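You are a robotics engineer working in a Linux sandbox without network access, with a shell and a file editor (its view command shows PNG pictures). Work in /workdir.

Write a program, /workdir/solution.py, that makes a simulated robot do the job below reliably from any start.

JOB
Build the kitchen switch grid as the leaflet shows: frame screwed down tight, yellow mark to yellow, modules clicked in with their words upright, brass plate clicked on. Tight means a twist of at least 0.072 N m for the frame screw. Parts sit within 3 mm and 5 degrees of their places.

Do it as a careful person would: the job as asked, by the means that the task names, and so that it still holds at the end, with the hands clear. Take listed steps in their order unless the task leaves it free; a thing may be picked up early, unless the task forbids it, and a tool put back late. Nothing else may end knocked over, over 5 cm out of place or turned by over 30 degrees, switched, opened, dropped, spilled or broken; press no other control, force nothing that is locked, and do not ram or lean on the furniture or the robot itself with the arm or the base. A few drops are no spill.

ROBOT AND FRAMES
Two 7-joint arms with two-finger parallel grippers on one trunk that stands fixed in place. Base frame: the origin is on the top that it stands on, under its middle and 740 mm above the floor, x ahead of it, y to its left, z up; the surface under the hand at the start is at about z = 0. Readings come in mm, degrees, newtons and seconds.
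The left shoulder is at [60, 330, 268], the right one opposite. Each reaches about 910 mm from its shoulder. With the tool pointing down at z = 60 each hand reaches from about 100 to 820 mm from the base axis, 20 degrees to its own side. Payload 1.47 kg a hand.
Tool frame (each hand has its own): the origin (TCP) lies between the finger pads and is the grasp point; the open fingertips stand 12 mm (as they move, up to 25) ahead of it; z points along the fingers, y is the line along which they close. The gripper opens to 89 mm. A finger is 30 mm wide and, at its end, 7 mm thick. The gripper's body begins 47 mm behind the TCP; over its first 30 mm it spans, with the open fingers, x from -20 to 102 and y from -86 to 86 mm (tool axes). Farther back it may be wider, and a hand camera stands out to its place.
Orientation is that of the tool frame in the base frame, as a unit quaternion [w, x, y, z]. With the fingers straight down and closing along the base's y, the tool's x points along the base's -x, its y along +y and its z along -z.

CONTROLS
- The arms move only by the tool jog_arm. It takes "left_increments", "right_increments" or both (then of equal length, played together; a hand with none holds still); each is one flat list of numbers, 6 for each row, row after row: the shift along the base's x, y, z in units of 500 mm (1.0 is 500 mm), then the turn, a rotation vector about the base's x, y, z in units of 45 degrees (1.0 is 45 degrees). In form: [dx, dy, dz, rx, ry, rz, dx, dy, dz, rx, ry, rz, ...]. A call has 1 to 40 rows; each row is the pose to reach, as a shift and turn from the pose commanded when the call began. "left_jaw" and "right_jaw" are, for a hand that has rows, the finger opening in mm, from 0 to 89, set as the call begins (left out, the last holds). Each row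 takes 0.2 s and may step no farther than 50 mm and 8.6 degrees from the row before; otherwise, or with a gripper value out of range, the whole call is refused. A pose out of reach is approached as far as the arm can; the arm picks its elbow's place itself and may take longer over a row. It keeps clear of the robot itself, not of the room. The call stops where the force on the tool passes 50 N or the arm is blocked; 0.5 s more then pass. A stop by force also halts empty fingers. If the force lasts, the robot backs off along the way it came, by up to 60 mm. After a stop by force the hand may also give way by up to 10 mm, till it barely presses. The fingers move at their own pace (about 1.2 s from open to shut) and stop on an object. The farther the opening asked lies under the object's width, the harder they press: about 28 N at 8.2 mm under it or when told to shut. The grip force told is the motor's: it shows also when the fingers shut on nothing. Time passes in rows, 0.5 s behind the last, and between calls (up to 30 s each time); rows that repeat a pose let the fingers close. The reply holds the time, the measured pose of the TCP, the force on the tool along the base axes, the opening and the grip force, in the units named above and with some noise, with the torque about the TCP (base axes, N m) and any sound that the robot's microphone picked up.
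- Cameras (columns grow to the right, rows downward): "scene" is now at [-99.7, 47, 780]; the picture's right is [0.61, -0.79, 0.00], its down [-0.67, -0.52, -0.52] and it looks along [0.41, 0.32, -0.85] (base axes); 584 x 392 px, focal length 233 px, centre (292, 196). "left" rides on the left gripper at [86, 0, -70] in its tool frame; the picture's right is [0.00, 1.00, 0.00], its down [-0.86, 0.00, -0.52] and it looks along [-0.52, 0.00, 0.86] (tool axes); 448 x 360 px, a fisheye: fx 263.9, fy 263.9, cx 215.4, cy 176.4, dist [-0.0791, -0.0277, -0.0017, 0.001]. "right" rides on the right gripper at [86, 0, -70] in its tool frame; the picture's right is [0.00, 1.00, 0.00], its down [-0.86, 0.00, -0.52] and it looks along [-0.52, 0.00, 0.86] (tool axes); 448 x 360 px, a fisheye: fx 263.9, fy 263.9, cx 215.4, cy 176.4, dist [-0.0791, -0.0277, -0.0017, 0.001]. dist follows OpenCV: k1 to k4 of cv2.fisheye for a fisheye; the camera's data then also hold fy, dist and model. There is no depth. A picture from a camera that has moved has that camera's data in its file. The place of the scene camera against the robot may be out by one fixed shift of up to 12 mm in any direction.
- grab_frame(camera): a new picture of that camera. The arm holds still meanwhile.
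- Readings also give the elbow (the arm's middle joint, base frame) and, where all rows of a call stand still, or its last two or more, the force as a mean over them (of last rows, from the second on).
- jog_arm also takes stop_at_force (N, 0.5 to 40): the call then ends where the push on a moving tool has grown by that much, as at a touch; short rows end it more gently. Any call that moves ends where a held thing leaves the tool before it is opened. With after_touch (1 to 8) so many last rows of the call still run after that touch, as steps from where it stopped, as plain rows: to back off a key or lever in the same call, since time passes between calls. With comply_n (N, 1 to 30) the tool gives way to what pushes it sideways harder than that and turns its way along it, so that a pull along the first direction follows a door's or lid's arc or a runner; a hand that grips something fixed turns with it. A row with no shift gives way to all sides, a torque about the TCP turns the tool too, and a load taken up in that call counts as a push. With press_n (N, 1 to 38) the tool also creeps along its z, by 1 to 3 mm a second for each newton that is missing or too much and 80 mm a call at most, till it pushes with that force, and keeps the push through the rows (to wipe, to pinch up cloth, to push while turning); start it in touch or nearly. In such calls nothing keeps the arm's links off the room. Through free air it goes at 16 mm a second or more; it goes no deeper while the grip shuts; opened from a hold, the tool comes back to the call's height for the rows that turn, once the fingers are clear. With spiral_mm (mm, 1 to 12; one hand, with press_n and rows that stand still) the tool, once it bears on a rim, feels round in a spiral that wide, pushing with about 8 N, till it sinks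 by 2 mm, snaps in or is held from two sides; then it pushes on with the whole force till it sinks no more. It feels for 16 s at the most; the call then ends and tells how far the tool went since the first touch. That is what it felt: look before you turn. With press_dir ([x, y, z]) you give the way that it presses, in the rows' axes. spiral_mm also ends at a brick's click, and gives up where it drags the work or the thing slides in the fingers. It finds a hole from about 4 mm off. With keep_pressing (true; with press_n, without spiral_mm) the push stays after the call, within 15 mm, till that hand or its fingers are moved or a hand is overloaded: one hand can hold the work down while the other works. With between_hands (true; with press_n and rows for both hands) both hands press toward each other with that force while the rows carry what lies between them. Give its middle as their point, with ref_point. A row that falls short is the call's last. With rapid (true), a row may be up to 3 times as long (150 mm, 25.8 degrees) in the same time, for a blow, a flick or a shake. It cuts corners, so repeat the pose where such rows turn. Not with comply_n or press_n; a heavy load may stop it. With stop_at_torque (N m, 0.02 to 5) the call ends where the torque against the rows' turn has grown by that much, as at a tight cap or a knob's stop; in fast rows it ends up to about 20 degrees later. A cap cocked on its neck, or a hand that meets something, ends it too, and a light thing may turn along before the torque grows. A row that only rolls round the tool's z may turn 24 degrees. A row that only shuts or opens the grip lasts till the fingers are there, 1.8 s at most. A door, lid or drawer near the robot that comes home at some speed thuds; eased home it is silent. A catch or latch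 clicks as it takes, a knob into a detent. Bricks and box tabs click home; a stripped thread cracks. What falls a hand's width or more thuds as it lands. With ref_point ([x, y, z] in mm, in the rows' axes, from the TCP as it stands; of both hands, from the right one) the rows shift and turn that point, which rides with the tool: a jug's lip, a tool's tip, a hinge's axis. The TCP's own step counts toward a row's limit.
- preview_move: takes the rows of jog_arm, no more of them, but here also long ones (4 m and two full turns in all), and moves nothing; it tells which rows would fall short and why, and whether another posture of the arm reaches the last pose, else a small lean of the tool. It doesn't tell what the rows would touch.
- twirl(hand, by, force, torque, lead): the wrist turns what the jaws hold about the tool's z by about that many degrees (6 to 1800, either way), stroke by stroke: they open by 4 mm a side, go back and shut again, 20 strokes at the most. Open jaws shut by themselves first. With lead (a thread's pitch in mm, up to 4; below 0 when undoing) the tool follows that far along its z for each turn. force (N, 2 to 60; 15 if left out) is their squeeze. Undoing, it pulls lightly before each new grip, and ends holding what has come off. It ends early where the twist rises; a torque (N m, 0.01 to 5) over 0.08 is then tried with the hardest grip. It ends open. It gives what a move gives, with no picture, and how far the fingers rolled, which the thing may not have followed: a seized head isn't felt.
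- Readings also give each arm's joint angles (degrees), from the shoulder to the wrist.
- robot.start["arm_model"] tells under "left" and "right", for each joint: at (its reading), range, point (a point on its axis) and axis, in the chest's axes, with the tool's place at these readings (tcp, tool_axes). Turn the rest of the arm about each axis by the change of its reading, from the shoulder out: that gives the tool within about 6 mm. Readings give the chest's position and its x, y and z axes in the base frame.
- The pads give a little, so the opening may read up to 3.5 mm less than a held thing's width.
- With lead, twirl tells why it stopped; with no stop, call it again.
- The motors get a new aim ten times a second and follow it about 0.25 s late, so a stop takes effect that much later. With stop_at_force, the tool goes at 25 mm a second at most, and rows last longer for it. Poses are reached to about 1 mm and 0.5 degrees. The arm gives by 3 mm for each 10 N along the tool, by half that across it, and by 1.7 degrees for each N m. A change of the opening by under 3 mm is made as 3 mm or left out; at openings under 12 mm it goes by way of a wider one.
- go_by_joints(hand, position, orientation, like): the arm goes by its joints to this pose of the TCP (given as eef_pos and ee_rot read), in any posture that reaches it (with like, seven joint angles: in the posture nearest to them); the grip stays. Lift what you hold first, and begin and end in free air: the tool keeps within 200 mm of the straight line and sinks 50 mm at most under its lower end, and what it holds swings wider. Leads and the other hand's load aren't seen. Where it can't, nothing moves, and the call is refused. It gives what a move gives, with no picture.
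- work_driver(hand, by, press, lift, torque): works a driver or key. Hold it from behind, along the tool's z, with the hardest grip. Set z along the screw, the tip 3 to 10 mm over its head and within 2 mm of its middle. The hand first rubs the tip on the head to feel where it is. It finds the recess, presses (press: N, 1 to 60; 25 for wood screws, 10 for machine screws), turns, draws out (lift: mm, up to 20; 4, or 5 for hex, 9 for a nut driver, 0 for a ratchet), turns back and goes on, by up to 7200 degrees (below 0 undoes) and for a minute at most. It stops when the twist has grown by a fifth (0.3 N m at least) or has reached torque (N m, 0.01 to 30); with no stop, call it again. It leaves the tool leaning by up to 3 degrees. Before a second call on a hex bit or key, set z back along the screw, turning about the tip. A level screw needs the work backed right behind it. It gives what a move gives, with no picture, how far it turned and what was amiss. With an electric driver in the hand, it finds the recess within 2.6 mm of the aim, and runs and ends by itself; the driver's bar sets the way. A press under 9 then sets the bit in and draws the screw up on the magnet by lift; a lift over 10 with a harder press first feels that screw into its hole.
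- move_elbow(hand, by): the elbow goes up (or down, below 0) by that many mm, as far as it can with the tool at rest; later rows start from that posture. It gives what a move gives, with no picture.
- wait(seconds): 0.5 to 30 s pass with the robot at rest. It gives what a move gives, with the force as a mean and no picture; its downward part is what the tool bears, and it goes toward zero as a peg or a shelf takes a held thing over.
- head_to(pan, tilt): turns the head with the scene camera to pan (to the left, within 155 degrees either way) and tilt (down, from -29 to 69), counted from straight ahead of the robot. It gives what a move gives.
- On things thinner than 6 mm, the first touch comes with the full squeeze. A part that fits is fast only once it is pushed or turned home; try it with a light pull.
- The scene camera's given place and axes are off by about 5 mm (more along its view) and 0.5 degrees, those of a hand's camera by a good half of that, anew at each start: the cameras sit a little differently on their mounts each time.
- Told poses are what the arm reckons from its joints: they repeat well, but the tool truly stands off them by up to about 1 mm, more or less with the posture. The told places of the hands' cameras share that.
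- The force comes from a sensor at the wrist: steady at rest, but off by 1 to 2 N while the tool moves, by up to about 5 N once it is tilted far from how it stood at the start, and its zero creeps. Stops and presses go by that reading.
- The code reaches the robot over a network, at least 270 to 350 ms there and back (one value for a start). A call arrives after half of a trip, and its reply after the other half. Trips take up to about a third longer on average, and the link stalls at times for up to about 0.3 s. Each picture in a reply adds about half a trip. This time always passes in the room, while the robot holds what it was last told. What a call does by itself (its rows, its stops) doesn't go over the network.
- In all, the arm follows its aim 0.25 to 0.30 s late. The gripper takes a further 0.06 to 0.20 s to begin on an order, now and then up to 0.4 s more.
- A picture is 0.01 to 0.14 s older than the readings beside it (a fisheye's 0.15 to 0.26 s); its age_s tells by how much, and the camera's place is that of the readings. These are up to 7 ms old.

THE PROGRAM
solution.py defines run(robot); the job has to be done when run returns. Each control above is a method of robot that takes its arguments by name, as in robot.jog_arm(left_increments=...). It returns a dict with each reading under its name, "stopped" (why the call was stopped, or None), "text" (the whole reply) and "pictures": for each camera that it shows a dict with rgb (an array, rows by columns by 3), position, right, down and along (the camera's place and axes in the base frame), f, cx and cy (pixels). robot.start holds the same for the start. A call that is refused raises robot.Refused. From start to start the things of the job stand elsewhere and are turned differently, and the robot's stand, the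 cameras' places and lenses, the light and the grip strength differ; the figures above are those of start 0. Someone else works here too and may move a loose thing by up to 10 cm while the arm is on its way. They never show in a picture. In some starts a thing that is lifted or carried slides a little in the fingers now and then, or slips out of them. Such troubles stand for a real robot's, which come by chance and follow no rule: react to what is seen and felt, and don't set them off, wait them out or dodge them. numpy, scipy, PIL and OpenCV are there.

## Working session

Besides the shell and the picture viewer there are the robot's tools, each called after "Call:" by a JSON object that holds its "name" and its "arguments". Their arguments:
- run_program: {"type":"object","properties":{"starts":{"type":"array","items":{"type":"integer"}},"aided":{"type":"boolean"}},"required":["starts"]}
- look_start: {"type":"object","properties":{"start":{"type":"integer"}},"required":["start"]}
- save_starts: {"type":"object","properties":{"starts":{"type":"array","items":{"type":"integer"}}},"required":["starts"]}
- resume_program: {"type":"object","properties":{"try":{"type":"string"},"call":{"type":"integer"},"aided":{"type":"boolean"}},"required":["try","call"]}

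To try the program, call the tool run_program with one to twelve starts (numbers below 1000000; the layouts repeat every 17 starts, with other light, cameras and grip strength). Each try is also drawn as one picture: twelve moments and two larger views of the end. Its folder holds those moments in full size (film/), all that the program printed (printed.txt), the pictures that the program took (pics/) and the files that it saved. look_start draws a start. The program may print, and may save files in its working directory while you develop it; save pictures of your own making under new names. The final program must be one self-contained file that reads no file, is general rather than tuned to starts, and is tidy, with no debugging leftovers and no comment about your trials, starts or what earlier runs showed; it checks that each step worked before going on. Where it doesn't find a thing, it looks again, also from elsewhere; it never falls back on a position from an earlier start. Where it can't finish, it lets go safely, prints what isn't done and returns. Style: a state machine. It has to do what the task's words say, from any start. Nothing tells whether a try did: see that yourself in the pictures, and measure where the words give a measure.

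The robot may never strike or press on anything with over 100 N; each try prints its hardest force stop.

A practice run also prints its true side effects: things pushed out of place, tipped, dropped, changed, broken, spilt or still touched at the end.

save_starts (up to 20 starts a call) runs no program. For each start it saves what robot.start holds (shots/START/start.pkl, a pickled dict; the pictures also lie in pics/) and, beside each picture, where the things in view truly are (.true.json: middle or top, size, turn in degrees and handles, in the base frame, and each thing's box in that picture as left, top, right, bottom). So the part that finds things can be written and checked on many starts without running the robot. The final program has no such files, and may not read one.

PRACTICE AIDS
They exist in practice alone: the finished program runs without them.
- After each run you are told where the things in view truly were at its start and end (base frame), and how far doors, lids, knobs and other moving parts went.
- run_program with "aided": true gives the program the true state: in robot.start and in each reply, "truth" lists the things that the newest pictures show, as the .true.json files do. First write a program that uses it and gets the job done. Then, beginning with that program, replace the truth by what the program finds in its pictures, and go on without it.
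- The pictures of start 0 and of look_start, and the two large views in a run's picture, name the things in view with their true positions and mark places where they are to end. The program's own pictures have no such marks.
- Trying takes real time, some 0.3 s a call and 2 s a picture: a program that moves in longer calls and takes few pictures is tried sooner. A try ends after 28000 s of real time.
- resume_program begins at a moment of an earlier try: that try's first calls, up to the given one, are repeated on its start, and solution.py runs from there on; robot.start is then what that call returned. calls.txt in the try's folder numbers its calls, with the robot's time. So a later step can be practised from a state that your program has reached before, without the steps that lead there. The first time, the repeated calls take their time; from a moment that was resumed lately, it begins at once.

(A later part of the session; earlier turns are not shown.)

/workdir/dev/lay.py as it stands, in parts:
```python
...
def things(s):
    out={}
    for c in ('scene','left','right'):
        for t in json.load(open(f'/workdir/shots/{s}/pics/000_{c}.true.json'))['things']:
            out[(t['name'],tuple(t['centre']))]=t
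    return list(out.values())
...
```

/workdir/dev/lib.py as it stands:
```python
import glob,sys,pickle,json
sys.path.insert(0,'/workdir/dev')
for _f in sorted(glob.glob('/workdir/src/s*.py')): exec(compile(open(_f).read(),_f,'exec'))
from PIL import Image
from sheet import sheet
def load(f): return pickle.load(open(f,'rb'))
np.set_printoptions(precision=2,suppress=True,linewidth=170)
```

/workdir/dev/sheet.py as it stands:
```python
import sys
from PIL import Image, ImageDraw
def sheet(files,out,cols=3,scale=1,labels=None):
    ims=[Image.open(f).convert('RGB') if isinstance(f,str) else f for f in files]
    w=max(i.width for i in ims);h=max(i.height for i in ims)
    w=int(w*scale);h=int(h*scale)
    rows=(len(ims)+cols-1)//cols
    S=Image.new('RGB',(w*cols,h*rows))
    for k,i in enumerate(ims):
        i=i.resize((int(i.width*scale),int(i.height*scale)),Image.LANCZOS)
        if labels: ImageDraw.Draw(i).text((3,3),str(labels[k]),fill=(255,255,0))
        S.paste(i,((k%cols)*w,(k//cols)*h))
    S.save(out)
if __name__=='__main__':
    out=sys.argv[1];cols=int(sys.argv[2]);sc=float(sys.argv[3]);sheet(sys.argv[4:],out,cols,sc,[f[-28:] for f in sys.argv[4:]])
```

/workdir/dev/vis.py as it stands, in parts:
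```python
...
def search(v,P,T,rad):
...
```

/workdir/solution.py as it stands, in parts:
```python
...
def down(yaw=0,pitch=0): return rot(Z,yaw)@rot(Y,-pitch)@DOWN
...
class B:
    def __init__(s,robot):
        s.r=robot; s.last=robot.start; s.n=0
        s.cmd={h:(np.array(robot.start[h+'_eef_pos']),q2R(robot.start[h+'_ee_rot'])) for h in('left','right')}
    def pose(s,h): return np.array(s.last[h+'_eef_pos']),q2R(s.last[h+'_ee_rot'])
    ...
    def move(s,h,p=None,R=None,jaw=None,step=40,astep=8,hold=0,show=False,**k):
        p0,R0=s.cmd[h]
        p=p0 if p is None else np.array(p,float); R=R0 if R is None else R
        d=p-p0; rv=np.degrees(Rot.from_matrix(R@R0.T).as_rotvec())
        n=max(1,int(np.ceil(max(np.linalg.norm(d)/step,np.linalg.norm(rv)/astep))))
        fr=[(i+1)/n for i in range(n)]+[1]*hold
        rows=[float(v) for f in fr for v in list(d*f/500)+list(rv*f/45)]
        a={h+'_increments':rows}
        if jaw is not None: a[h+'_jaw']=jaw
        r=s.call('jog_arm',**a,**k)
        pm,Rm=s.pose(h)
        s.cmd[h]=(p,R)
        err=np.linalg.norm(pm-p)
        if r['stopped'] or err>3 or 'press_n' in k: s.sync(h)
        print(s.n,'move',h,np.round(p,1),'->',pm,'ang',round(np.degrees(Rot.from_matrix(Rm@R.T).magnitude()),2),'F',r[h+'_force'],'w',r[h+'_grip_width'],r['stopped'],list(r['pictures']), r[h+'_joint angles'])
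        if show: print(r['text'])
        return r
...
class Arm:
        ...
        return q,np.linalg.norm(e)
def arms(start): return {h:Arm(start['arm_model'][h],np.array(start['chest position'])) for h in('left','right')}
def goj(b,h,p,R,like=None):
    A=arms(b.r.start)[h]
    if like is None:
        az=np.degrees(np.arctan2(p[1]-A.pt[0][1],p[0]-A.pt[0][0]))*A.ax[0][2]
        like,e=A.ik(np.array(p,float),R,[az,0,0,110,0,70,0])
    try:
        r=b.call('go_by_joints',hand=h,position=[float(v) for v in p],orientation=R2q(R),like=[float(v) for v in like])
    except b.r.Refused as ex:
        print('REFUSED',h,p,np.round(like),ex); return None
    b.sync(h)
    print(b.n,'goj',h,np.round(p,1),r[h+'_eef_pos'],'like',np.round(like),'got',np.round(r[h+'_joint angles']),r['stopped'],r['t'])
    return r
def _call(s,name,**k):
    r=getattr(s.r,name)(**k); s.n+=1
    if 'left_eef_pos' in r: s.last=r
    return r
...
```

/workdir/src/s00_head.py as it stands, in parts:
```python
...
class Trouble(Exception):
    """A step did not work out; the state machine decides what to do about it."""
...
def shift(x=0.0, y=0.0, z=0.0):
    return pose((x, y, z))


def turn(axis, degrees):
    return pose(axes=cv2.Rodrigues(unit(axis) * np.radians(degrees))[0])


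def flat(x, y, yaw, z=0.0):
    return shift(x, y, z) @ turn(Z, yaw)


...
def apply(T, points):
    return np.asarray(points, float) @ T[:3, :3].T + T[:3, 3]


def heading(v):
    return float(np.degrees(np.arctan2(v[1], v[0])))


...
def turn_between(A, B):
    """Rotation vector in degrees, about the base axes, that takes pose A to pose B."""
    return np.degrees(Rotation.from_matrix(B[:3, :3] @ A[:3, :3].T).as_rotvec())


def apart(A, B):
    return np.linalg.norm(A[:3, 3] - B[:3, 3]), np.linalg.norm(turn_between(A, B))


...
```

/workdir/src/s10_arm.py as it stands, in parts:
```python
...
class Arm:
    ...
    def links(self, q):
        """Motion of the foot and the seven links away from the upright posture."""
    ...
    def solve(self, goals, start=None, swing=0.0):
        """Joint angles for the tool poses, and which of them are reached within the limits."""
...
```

View /workdir/dev/a.png

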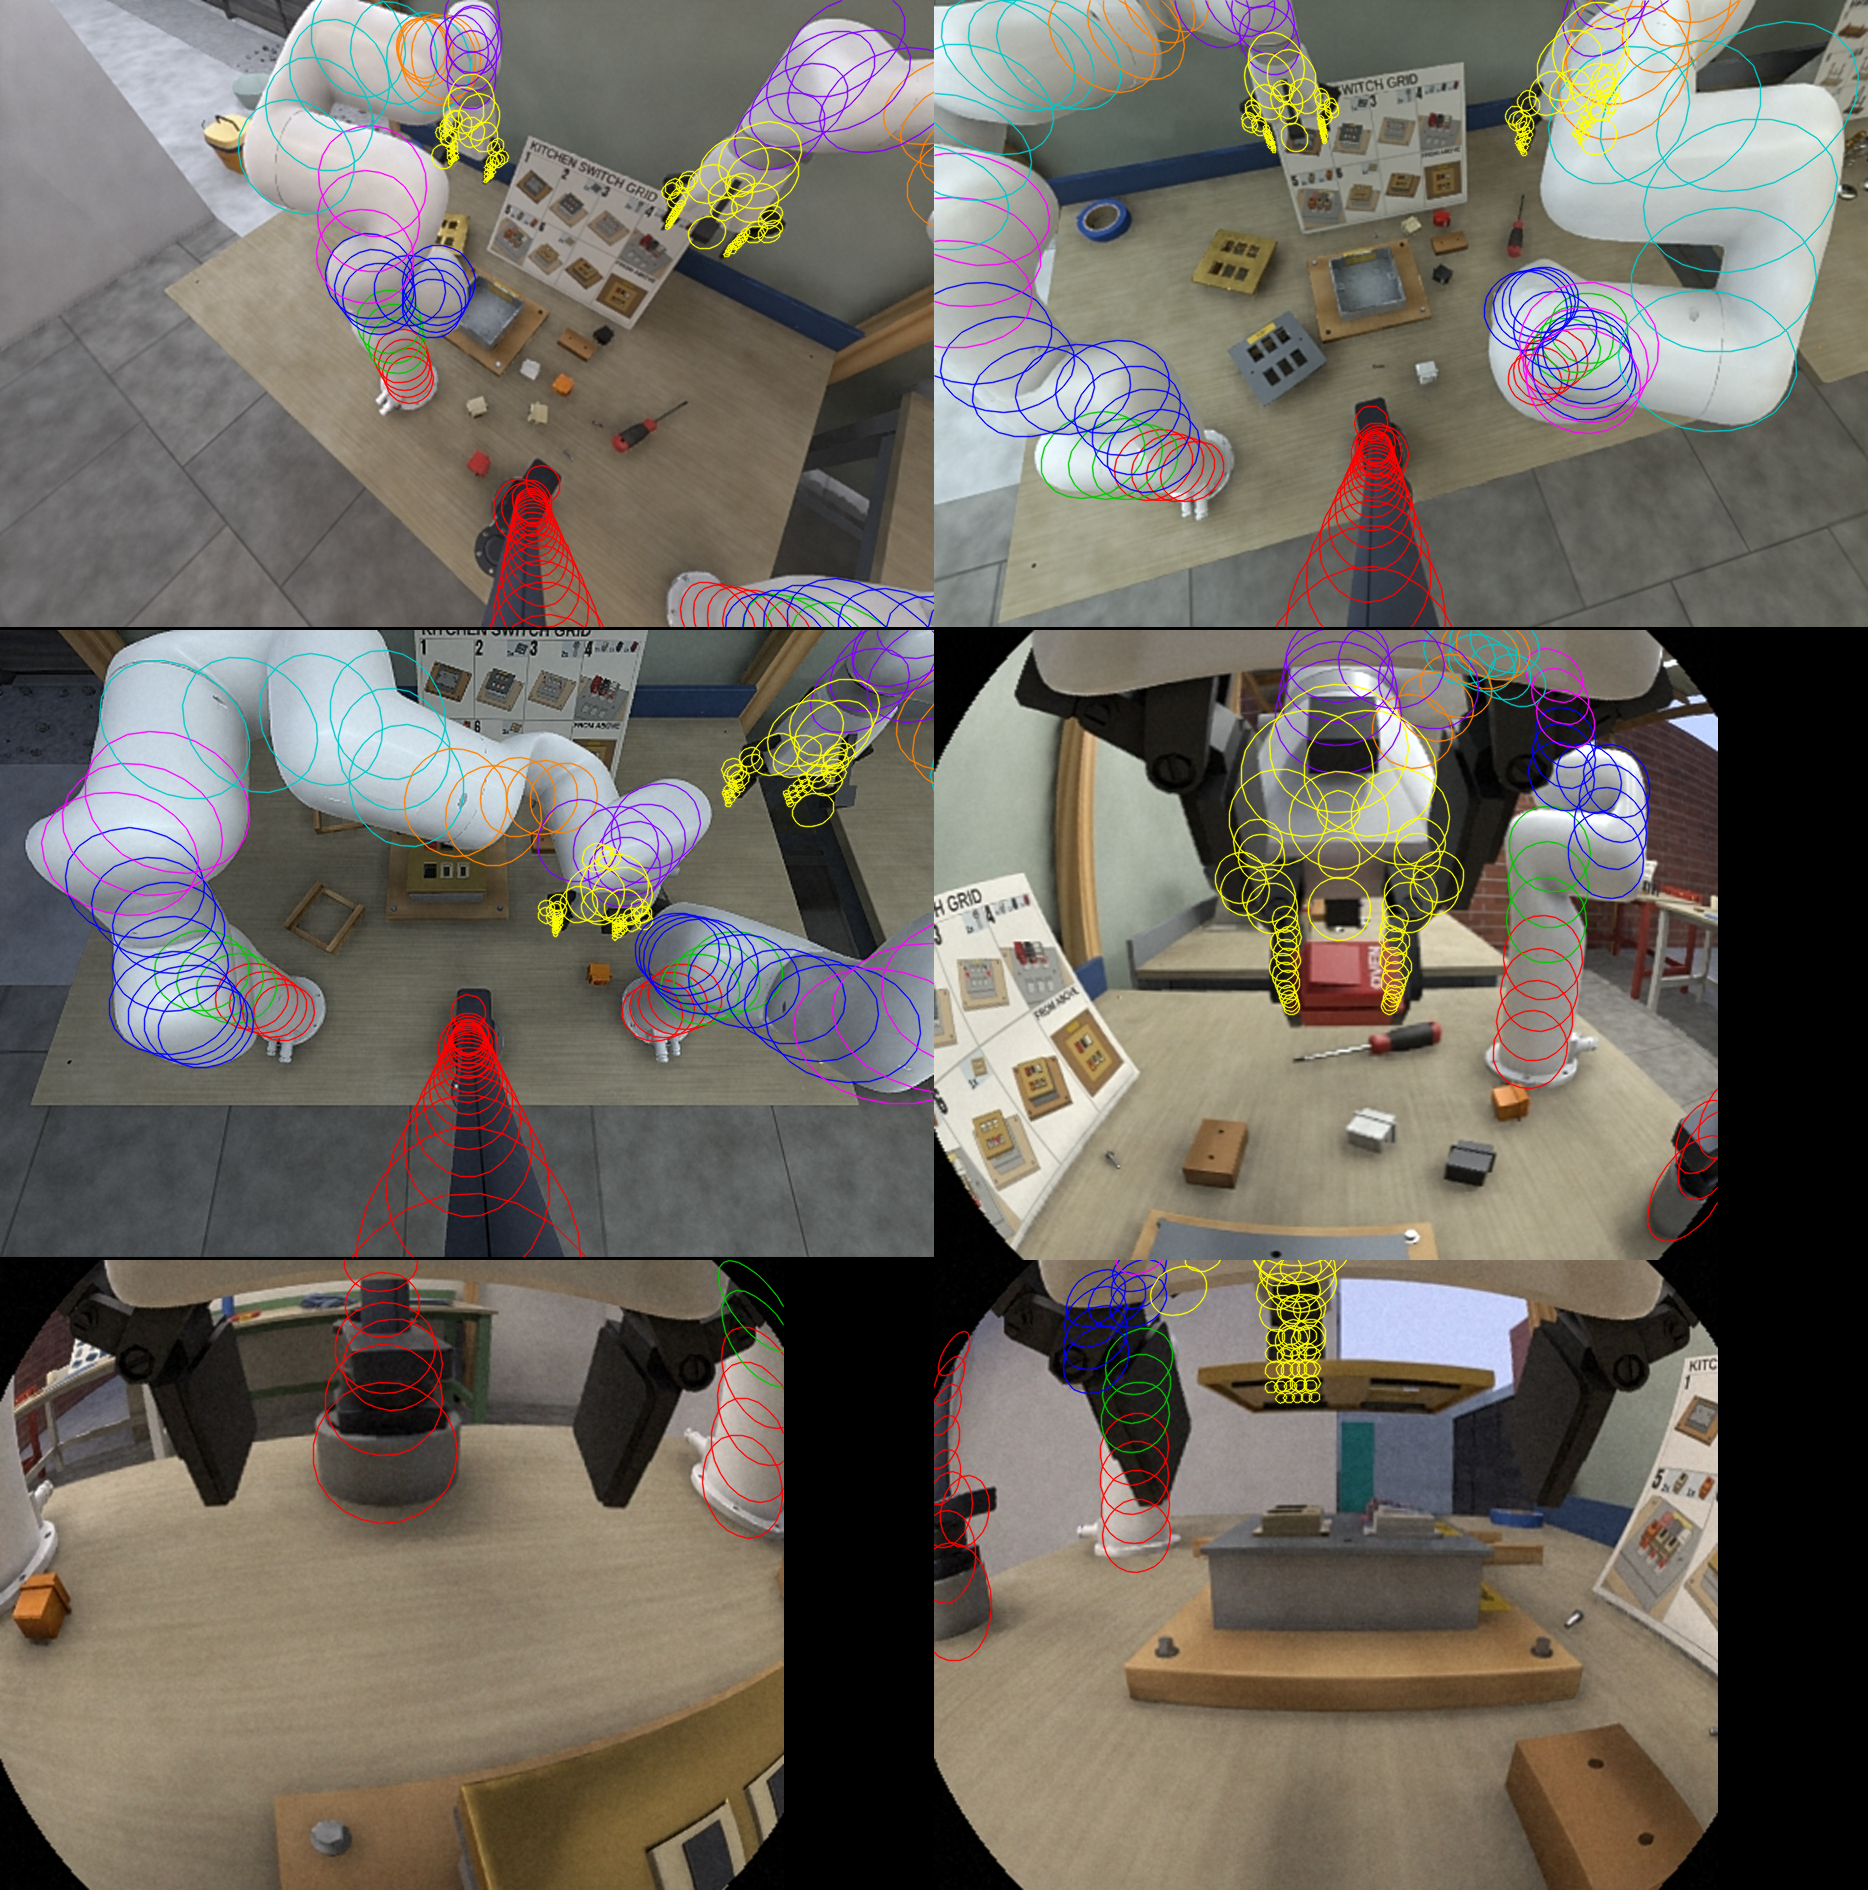

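```bash
cd /workdir/src && cat > s20_rig.py <<'E'


# ---------------------------------------------------------------- moving the arms

SELF_GAP = 10.0    # between parts of the robot
ROOM_GAP = 22.0    # between a travelling arm and the things on the table

# Postures for the arm that is not needed; the last ones turn its shoulder housing away.
PARKS = np.array([(a, -25, 0, 130, 0, 75, 0) for a in (-30, -10, -50, 10, 30)]
                 + [(s, 0, a - s, 108, 0, 72, 0) for s in (-110, -155, 125) for a in (-25, 0, -45)
                    if abs(a - s) < 165], float)


class Room:
    """The things to keep clear of, as boxes: name -> list of (pose of the middle, half size)."""

    def __init__(self):
        self.boxes = {}

    def put(self, name, T, boxes):
        self.boxes[name] = [(T @ pose(np.add(low, high) / 2), np.subtract(high, low) / 2) for low, high in boxes]

    def drop(self, name):
        self.boxes.pop(name, None)

    def distance(self, points, skip=()):
        nearest = np.full(points.shape[:-1], 999.0)
        for name, boxes in self.boxes.items():
            for T, half in () if name in skip else boxes:
                out = np.abs((points - T[:3, 3]) @ T[:3, :3]) - half
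                d = np.linalg.norm(np.maximum(out, 0), axis=-1) + np.minimum(out.max(-1), 0)
                nearest = np.minimum(nearest, d)
        return nearest


def ball_gap(centres, radii, others, other_radii):
    """Least gap between the balls of each posture and some fixed balls."""
    d2 = (centres ** 2).sum(-1)[..., None] + (others ** 2).sum(-1)[..., None, :] \
        - 2 * centres @ np.swapaxes(others, -1, -2)
    return (np.sqrt(np.maximum(d2, 0)) - radii[:, None] - other_radii).min((-1, -2))


class Rig:
    """The robot's controls, with poses as matrices and paths that keep clear of the room."""

    def __init__(self, robot):
        self.robot, self.now, self.room = robot, robot.start, Room()
        chest = np.array(self.now['chest position'])
        self.arms = {h: Arm(self.now['arm_model'][h], chest) for h in HANDS}
        self.aim = {h: self.tool(h) for h in HANDS}
        self.load = dict.fromkeys(HANDS)

    def call(self, control, **arguments):
        try:
            reply = getattr(self.robot, control)(**arguments)
        except self.robot.Refused as refusal:
            raise Trouble(f'{control} was refused: {refusal}') from None
        if 'left_eef_pos' in reply:
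            self.now = reply
        return reply

    def tool(self, hand):
        w, x, y, z = self.now[hand + '_ee_rot']
        return pose(self.now[hand + '_eef_pos'], Rotation.from_quat([x, y, z, w]).as_matrix())

    def joints(self, hand):
        return np.array(self.now[hand + '_joint angles'], float)

    def width(self, hand):
        return self.now[hand + '_grip_width']

    def balls(self, hand, q=None, opening=None):
        return self.arms[hand].balls(self.joints(hand) if q is None else q,
                                     self.width(hand) if opening is None else opening, self.load[hand])

    # -- clearances

    def room_gap(self, hand, q, opening=None, skip=()):
        centres, radii, link = self.balls(hand, q, opening)
        centres, radii = centres[:, link > 2], radii[link > 2]
        return (np.minimum(self.room.distance(centres, skip), centres[..., 2]) - radii).min(1)

    def body_gap(self, hand, q, opening=None):
        """Gap to the post, to the other arm's foot and to the arm's own lower links."""
        centres, radii, link = self.balls(hand, q, opening)
        fixed = np.r_[POST_BALLS, ARM_BALLS[ARM_BALLS[:, 0] < 2, 1:] + np.r_[self.arms[OTHER[hand]].foot, 0]]
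        return np.minimum(ball_gap(centres[:, link > 2], radii[link > 2], fixed[:, :3], fixed[:, 3]),
                          ball_gap(centres[:, link > 5], radii[link > 5], centres[:, link < 3], radii[link < 3]))

    def arm_gap(self, hand, q, other_q=None, opening=None):
        centres, radii, link = self.balls(hand, q, opening)
        others, other_radii, _ = self.balls(OTHER[hand], other_q)
        return ball_gap(centres[:, link > 1], radii[link > 1], others[0], other_radii)

    def postures(self, hand, goals, opening=None, skip=(), gap=4.0, swings=(0, 30, -30)):
        """For each run of tool poses (goals[i][j]): joint angles, and their worth (below 0: unfit)."""
        goals = np.asarray(goals)
        arm = self.arms[hand]
        best, worth = np.zeros((*goals.shape[:2], 7)), np.full(len(goals), -999.0)
        for swing in swings:
            todo = np.flatnonzero(worth < 8)
            if not len(todo):
                break
            q, run, value = None, [], np.full(len(todo), 25.0)
            for j in range(goals.shape[1]):
                q, reached = arm.solve(goals[todo, j], q, swing)
                value = np.min([value, np.where(reached, 164 - np.abs(q[:, 6]), -99),
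                                self.body_gap(hand, q, opening) - SELF_GAP,
                                4 * (self.room_gap(hand, q, opening, skip) - gap)], 0)
                run.append(q)
            better = value > worth[todo] + (3 if swing else 0) * (worth[todo] > 0)
            best[todo[better]], worth[todo[better]] = np.stack(run, 1)[better], value[better]
        return best, worth

    # -- long moves, by the joints

    def leg_is_clear(self, hand, a, b, room_gap):
        q = np.linspace(a, b, 3 + int(np.abs(b - a).max() / 5))
        tcp = (self.arms[hand].links(q)[:, 7] @ self.arms[hand].tool)[:, :3, 3]
        if (np.linalg.norm(tcp - np.linspace(tcp[0], tcp[-1], len(q)), axis=1).max() > 160
                or tcp[:, 2].min() < min(tcp[0, 2], tcp[-1, 2]) - 35):
            return False
        from_ends = np.linalg.norm(tcp[:, None] - tcp[[0, -1]], axis=2)
        for gap, wanted in ((self.room_gap, room_gap), (self.body_gap, SELF_GAP + 6), (self.arm_gap, SELF_GAP + 12)):
            g = gap(hand, q)
            if (g < np.minimum(wanted, (g[[0, -1]] - 1.5 + 0.04 * from_ends).min(1))).any():
                return False
        return True

    def route(self, hand, goal):
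        """The cheapest chain of clear joint moves to a posture, or None."""
        arm, here = self.arms[hand], self.joints(hand)
        if self.leg_is_clear(hand, here, goal, ROOM_GAP):
            return [goal]
        nodes = [here, goal]
        for q in (here, goal):
            T = arm.tcp(q)
            moves = [shift(z=70), shift(z=160), pose(-70 * T[:3, 2])]
            moves += [pose(70 * np.array([np.cos(a), np.sin(a), 0.7])) for a in np.radians(range(0, 360, 60))]
            lifted, reached = arm.solve([m @ T for m in moves], q)
            nodes += list(lifted[reached])
        for azimuth in range(-40, 101, 28):
            for lean, bend in ((-25, 125), (5, 95)):
                nodes.append(np.array([azimuth, lean, 0, bend, 0, 180 - lean - bend, (here[6] + goal[6]) / 2]))
        nodes = np.array(nodes)
        free = np.min([self.room_gap(hand, nodes), self.body_gap(hand, nodes), self.arm_gap(hand, nodes)], 0)
        nodes = nodes[(free > SELF_GAP + 8) | (np.arange(len(nodes)) < 2)]
        cost = np.abs(nodes[:, None] - nodes) @ [1, 1, 0.5, 1, 0.3, 0.3, 0.2] + 40
        frontier, done = [(cost[0, j] + cost[j, 1], cost[0, j], [0, j]) for j in range(2, len(nodes))], {0}
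        while frontier:
            frontier.sort(key=lambda entry: -entry[0])
            _, spent, path = frontier.pop()
            i = path[-1]
            if i in done or not self.leg_is_clear(hand, nodes[path[-2]], nodes[i], ROOM_GAP):
                continue
            if i == 1:
                return list(nodes[path[1:]])
            done.add(i)
            frontier += [(spent + cost[i, j] + cost[j, 1] * (j != 1), spent + cost[i, j], path + [j])
                         for j in range(len(nodes)) if j not in done]
        return None

    def follow(self, hand, route):
        for q in route:
            T = self.arms[hand].tcp(q)
            x, y, z, w = Rotation.from_matrix(T[:3, :3]).as_quat().tolist()
            reply = self.call('go_by_joints', hand=hand, position=T[:3, 3].tolist(), orientation=[w, x, y, z],
                              like=q.tolist())
            self.aim[hand] = self.tool(hand)
            if reply['stopped']:
                raise Trouble(f'the {hand} arm was stopped on its way: {reply["stopped"]}')

    def park(self, hand, busy, opening=None):
        """Move this arm to where it leaves most room for the postures 'busy' of the other."""
        parks = PARKS.copy()
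        parks[:, 6] = np.clip(self.joints(hand)[6], -130, 130)
        parks = parks[self.room_gap(hand, parks) > ROOM_GAP]
        gaps = np.array([self.arm_gap(OTHER[hand], busy, q, opening).min() for q in parks])
        enough = min(70, gaps.max(initial=0) - 4)
        for i in np.argsort(-np.minimum(gaps, enough), kind='stable')[:5]:
            if np.abs(parks[i] - self.joints(hand)).max() < 12:
                return
            route = self.route(hand, parks[i])
            if route:
                return self.follow(hand, route)

    def travel(self, hand, run, opening=None, together=False):
        """Go to the first of some postures; unless they work together, the other arm makes room for all."""
        run = np.atleast_2d(run)
        if not together and self.arm_gap(hand, run, opening=opening).min() < 45:
            self.park(OTHER[hand], run, opening)
        route = self.route(hand, run[0])
        if not route and not together:
            self.park(OTHER[hand], np.r_[run, np.linspace(self.joints(hand), run[0], 8)], opening)
            route = self.route(hand, run[0])
        if not route:
            raise Trouble(f'no clear way for the {hand} arm')
        self.follow(hand, route)

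    def reach(self, hand, runs, opening=None, skip=(), gap=4.0, together=False):
        """Travel to the start of the first of several runs of tool poses that the arm can do."""
        q, worth = self.postures(hand, runs, opening, skip, gap)
        trouble = Trouble(f'out of reach of the {hand} arm')
        for i in np.argsort(-np.minimum(worth, 8), kind='stable')[:4]:
            if worth[i] > 0:
                try:
                    self.travel(hand, q[i], opening, together)
                    return i
                except Trouble as refusal:
                    trouble = refusal
        raise trouble

    # -- short moves, in a straight line

    def jog(self, hand, goal=None, step=30.0, hold=0, jaw=None, **options):
        start = self.aim[hand]
        goal = start if goal is None else goal
        way, rotation = goal[:3, 3] - start[:3, 3], turn_between(start, goal)
        count = int(np.clip(np.ceil(max(np.linalg.norm(way) / step, np.linalg.norm(rotation) / 7)), 1, 40 - hold))
        rows = np.outer(np.minimum(np.arange(1, count + hold + 1) / count, 1), np.r_[way / 500, rotation / 45])
        options[hand + '_increments'] = rows.ravel().tolist()
        if jaw is not None:
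            options[hand + '_jaw'] = float(jaw)
        reply = self.call('jog_arm', **options)
        missed = reply['stopped'] or 'press_n' in options or apart(goal, self.tool(hand))[0] > 1.5
        self.aim[hand] = self.tool(hand) if missed else goal
        return reply

    def move(self, hand, goal, step=30.0, jaw=None):
        """A straight move through free air that has to arrive."""
        for _ in range(3):
            reply = self.jog(hand, goal, step, 1, jaw)
            off, angle = apart(goal, self.tool(hand))
            if reply['stopped']:
                raise Trouble(f'the {hand} hand was stopped: {reply["stopped"]}')
            if off < 1.5 and angle < 1.2:
                return
            self.aim[hand] = self.tool(hand)
        if off > 4 or angle > 3:
            raise Trouble(f'the {hand} hand falls short by {off:.0f} mm')

    def touch(self, hand, goal, force=3.0, step=2.0):
        """Feel along a straight line; tells whether the hand met something."""
        return bool(self.jog(hand, goal, step, stop_at_force=force)['stopped'])

    def jaws(self, hand, opening):
        self.jog(hand, hold=2, jaw=opening)
        return self.width(hand)

    def press(self, hand, force, rows, give=2.0):
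        """Push along the fingers without side load; tells whether something clicked."""
        reply = self.jog(hand, hold=rows, press_n=force, comply_n=give)
        return bool(re.search('snap|click', reply['text']))
E
cd ../dev && cat > x1.py <<'E'


import pickle,time
def snap(rig,cam,tag):
    r=rig.call('grab_frame',camera=cam);d=dict(r['pictures'][cam]);d['cam']=cam;d['truth']=r.get('truth')
    d['read']={k:v for k,v in rig.now.items() if k not in('pictures','text','truth','arm_model')}
    snap.n=getattr(snap,'n',0)+1
    pickle.dump(d,open(f'{snap.n:03d}_{tag}.pkl','wb'))
CAMERA=np.array([86,0,-70.]);SIGHT=np.array([-.5175,0,.8557])
def eye(target,distance,yaw,tilt):
    T=down((0,0,0),yaw,tilt);return pose(np.array(target)-T[:3,:3]@(CAMERA+SIGHT*distance))@T
def run(robot):
    rig=Rig(robot);tr={t['name']:t for t in robot.start['truth']}
    b=tr['screw block'];box=flat(*b['centre'][:2],b['yaw'])@shift(-215,-75)
    l=tr.get('leaflet');L=flat(*l['centre'][:2],l['yaw']) if l else box@shift(140,300)
    rig.room.put('leaflet',L@shift(0,-96)@turn(X,54),[((-215,0,-120),(215,330,3))])
    rig.room.put('box',box,[((-120,-105,0),(120,108,24)),((-73,-73,0),(73,73,60))])
    yaw0=heading(box[:3,1])
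    def view(hs,target,dist,yaws,tilt,tag):
        for h in hs:
            runs=[[eye(target,dist,y,tilt)] for y in yaws]
            try:
                t=time.process_time();i=rig.reach(h,runs,gap=25);snap(rig,h,tag);print(tag,h,np.round(target),yaws[i],rig.now['t'],round(time.process_time()-t,2));return
            except Trouble as e: print('  !',tag,h,np.round(target),e)
    pts=[apply(box,(x,y,0)) for k,x in enumerate((-290,-80,130,340)) for y in (-210,-30,150)[::1 if k%2 else -1]]
    for p in pts:
        hs=('left','right') if p[1]>0 else ('right','left')
        view(hs,p,310,[0,60,-60,110,-110,180],-28,'survey')
    for h in ('right','left'):
        az=heading(box[:3,3]-rig.arms[h].foot)
        for dy,tilt in ((-110,0),(-30,-5),(40,5),(110,-10)):
            view([h],apply(box,(0,0,45)),215,[az+dy,az+dy*.7],tilt,'box')
    rig.park('left',rig.joints('right'));rig.park('right',rig.joints('left'))
    rig.call('head_to',pan=0,tilt=62);snap(rig,'scene','scene')
E
cat ../src/s*.py x1.py > ../solution.py; cat > mock.py <<'E'
from lib import *
class Mock:
    class Refused(Exception): pass
    def __init__(s,n):
        s.start=load(f'/workdir/shots/{n}/start.pkl');import lay;s.start['truth']=lay.things(n)
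        s.now=dict(s.start);s.A={h:Arm(s.start['arm_model'][h],np.array(s.start['chest position'])) for h in HANDS};s.n=0
    def set(s,h,q):
        T=s.A[h].tcp(q);x,y,z,w=Rotation.from_matrix(T[:3,:3]).as_quat();s.now=dict(s.now);s.n+=1
        s.now.update({h+'_eef_pos':list(T[:3,3]),h+'_ee_rot':[w,x,y,z],h+'_joint angles':list(q),'stopped':None,'text':'','t':s.n});return s.now
    def go_by_joints(s,hand,position,orientation,like): return s.set(hand,np.array(like))
    def grab_frame(s,camera): return {'pictures':s.start['pictures']}
    def head_to(s,**k): return s.now
E
mkdir -p /tmp/w && cd /tmp/w && python3 - <<'E'
import sys;sys.path.insert(0,'/workdir/dev')
from mock import *
exec(open('/workdir/dev/x1.py').read())
for s in (1,8,0,10): print('start',s);run(Mock(s))
E
```

```text
start 1
survey left [490. 340.   0.] 60 1 0.02
survey left [310. 340.   0.] 60 2 0.02
  ! survey left [130. 340.   0.] out of reach of the left arm
  ! survey right [130. 340.   0.] out of reach of the right arm
survey left [130. 130.   0.] 0 3 0.02
survey left [310. 130.   0.] 60 4 0.02
survey left [490. 130.   0.] 0 5 0.01
survey right [490. -80.   0.] 0 7 0.03
survey right [310. -80.   0.] 0 8 0.02
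survey right [130. -80.   0.] 0 9 0.02
  ! survey right [ 130. -290.    0.] out of reach of the right arm
  ! survey left [ 130. -290.    0.] out of reach of the left arm
survey right [ 310. -290.    0.] 60 10 0.03
survey right [ 490. -290.    0.] 60 11 0.02
box right [340.  50.  45.] -56.37715249694329 12 0.01
box right [340.  50.  45.] 23.62284750305671 13 0.02
box right [340.  50.  45.] 93.6228475030567 14 0.01
box right [340.  50.  45.] 163.6228475030567 15 0.01
box left [340.  50.  45.] -154.98976678359656 17 0.02
box left [340.  50.  45.] -74.98976678359656 18 0.01
box left [340.  50.  45.] -4.989766783596565 19 0.02
box left [340.  50.  45.] 65.01023321640344 20 0.01
start 8
survey right [ 840. -190.    0.] 180 2 0.04
  ! survey right [840. -10.   0.] out of reach of the right arm
  ! survey left [840. -10.   0.] out of reach of the left arm
survey left [840. 170.   0.] 180 3 0.02
survey left [630. 170.   0.] 60 4 0.02
survey right [630. -10.   0.] -60 5 0.02
survey right [ 630. -190.    0.] 60 6 0.02
survey right [ 420. -190.    0.] 60 7 0.02
survey right [420. -10.   0.] 0 8 0.03
survey left [420. 170.   0.] 60 9 0.02
survey left [210. 170.   0.] 0 10 0.02
survey right [210. -10.   0.] 0 12 0.03
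survey right [ 210. -190.    0.] 0 13 0.02
box right [550. -40.  45.] -79.39005512271632 14 0.01
box right [550. -40.  45.] 0.6099448772836773 15 0.01
box right [550. -40.  45.] 70.60994487728368 16 0.01
box right [550. -40.  45.] 140.60994487728368 17 0.01
box left [550. -40.  45.] -147.06397439016524 20 0.04
box left [550. -40.  45.] -67.06397439016523 21 0.02
box left [550. -40.  45.] 2.936025609834772 22 0.02
box left [550. -40.  45.] 72.93602560983477 23 0.01
start 0
survey left [440. 590.   0.] 0 1 0.01
survey left [260. 590.   0.] 0 2 0.02
survey left [ 80. 590.   0.] 0 3 0.02
  ! survey left [ 80. 380.   0.] out of reach of the left arm
  ! survey right [ 80. 380.   0.] out of reach of the right arm
survey left [260. 380.   0.] 60 4 0.03
survey left [440. 380.   0.] 60 5 0.02
survey left [440. 170.   0.] 60 6 0.02
survey left [260. 170.   0.] 0 7 0.02
survey left [ 80. 170.   0.] 0 8 0.02
survey right [ 80. -40.   0.] 0 10 0.03
survey right [260. -40.   0.] 0 11 0.02
survey right [440. -40.   0.] 0 12 0.02
box right [290. 300.  45.] -40.050236871373 13 0.01
box right [290. 300.  45.] 39.949763128627 14 0.01
box right [290. 300.  45.] 109.949763128627 15 0.02
box right [290. 300.  45.] 179.949763128627 16 0.01
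box left [290. 300.  45.] -117.38241356263123 19 0.04
box left [290. 300.  45.] -37.38241356263123 20 0.02
box left [290. 300.  45.] 32.61758643736877 21 0.02
box left [290. 300.  45.] 102.61758643736877 22 0.01
start 10
survey left [490. 140.   0.] 0 1 0.01
survey left [310. 140.   0.] 60 2 0.02
survey left [130. 140.   0.] 0 3 0.02
survey right [130. -70.   0.] 0 5 0.04
survey right [310. -70.   0.] 0 6 0.02
survey right [490. -70.   0.] 0 7 0.02
survey right [ 490. -280.    0.] 60 8 0.03
survey right [ 310. -280.    0.] 60 9 0.02
survey right [ 130. -280.    0.] 0 10 0.03
survey right [ 130. -490.    0.] 0 11 0.03
survey right [ 310. -490.    0.] 60 12 0.02
survey right [ 490. -490.    0.] 60 13 0.02
box right [ 340. -150.   45.] -77.2699469748359 14 0.01
box right [ 340. -150.   45.] 2.7300530251640893 15 0.02
box right [ 340. -150.   45.] 72.7300530251641 16 0.02
box right [ 340. -150.   45.] 142.7300530251641 17 0.01
box left [ 340. -150.   45.] -169.7576632158706 19 0.02
box left [ 340. -150.   45.] -89.7576632158706 20 0.02
box left [ 340. -150.   45.] -19.7576632158706 21 0.02
box left [ 340. -150.   45.] 50.2423367841294 22 0.01
```

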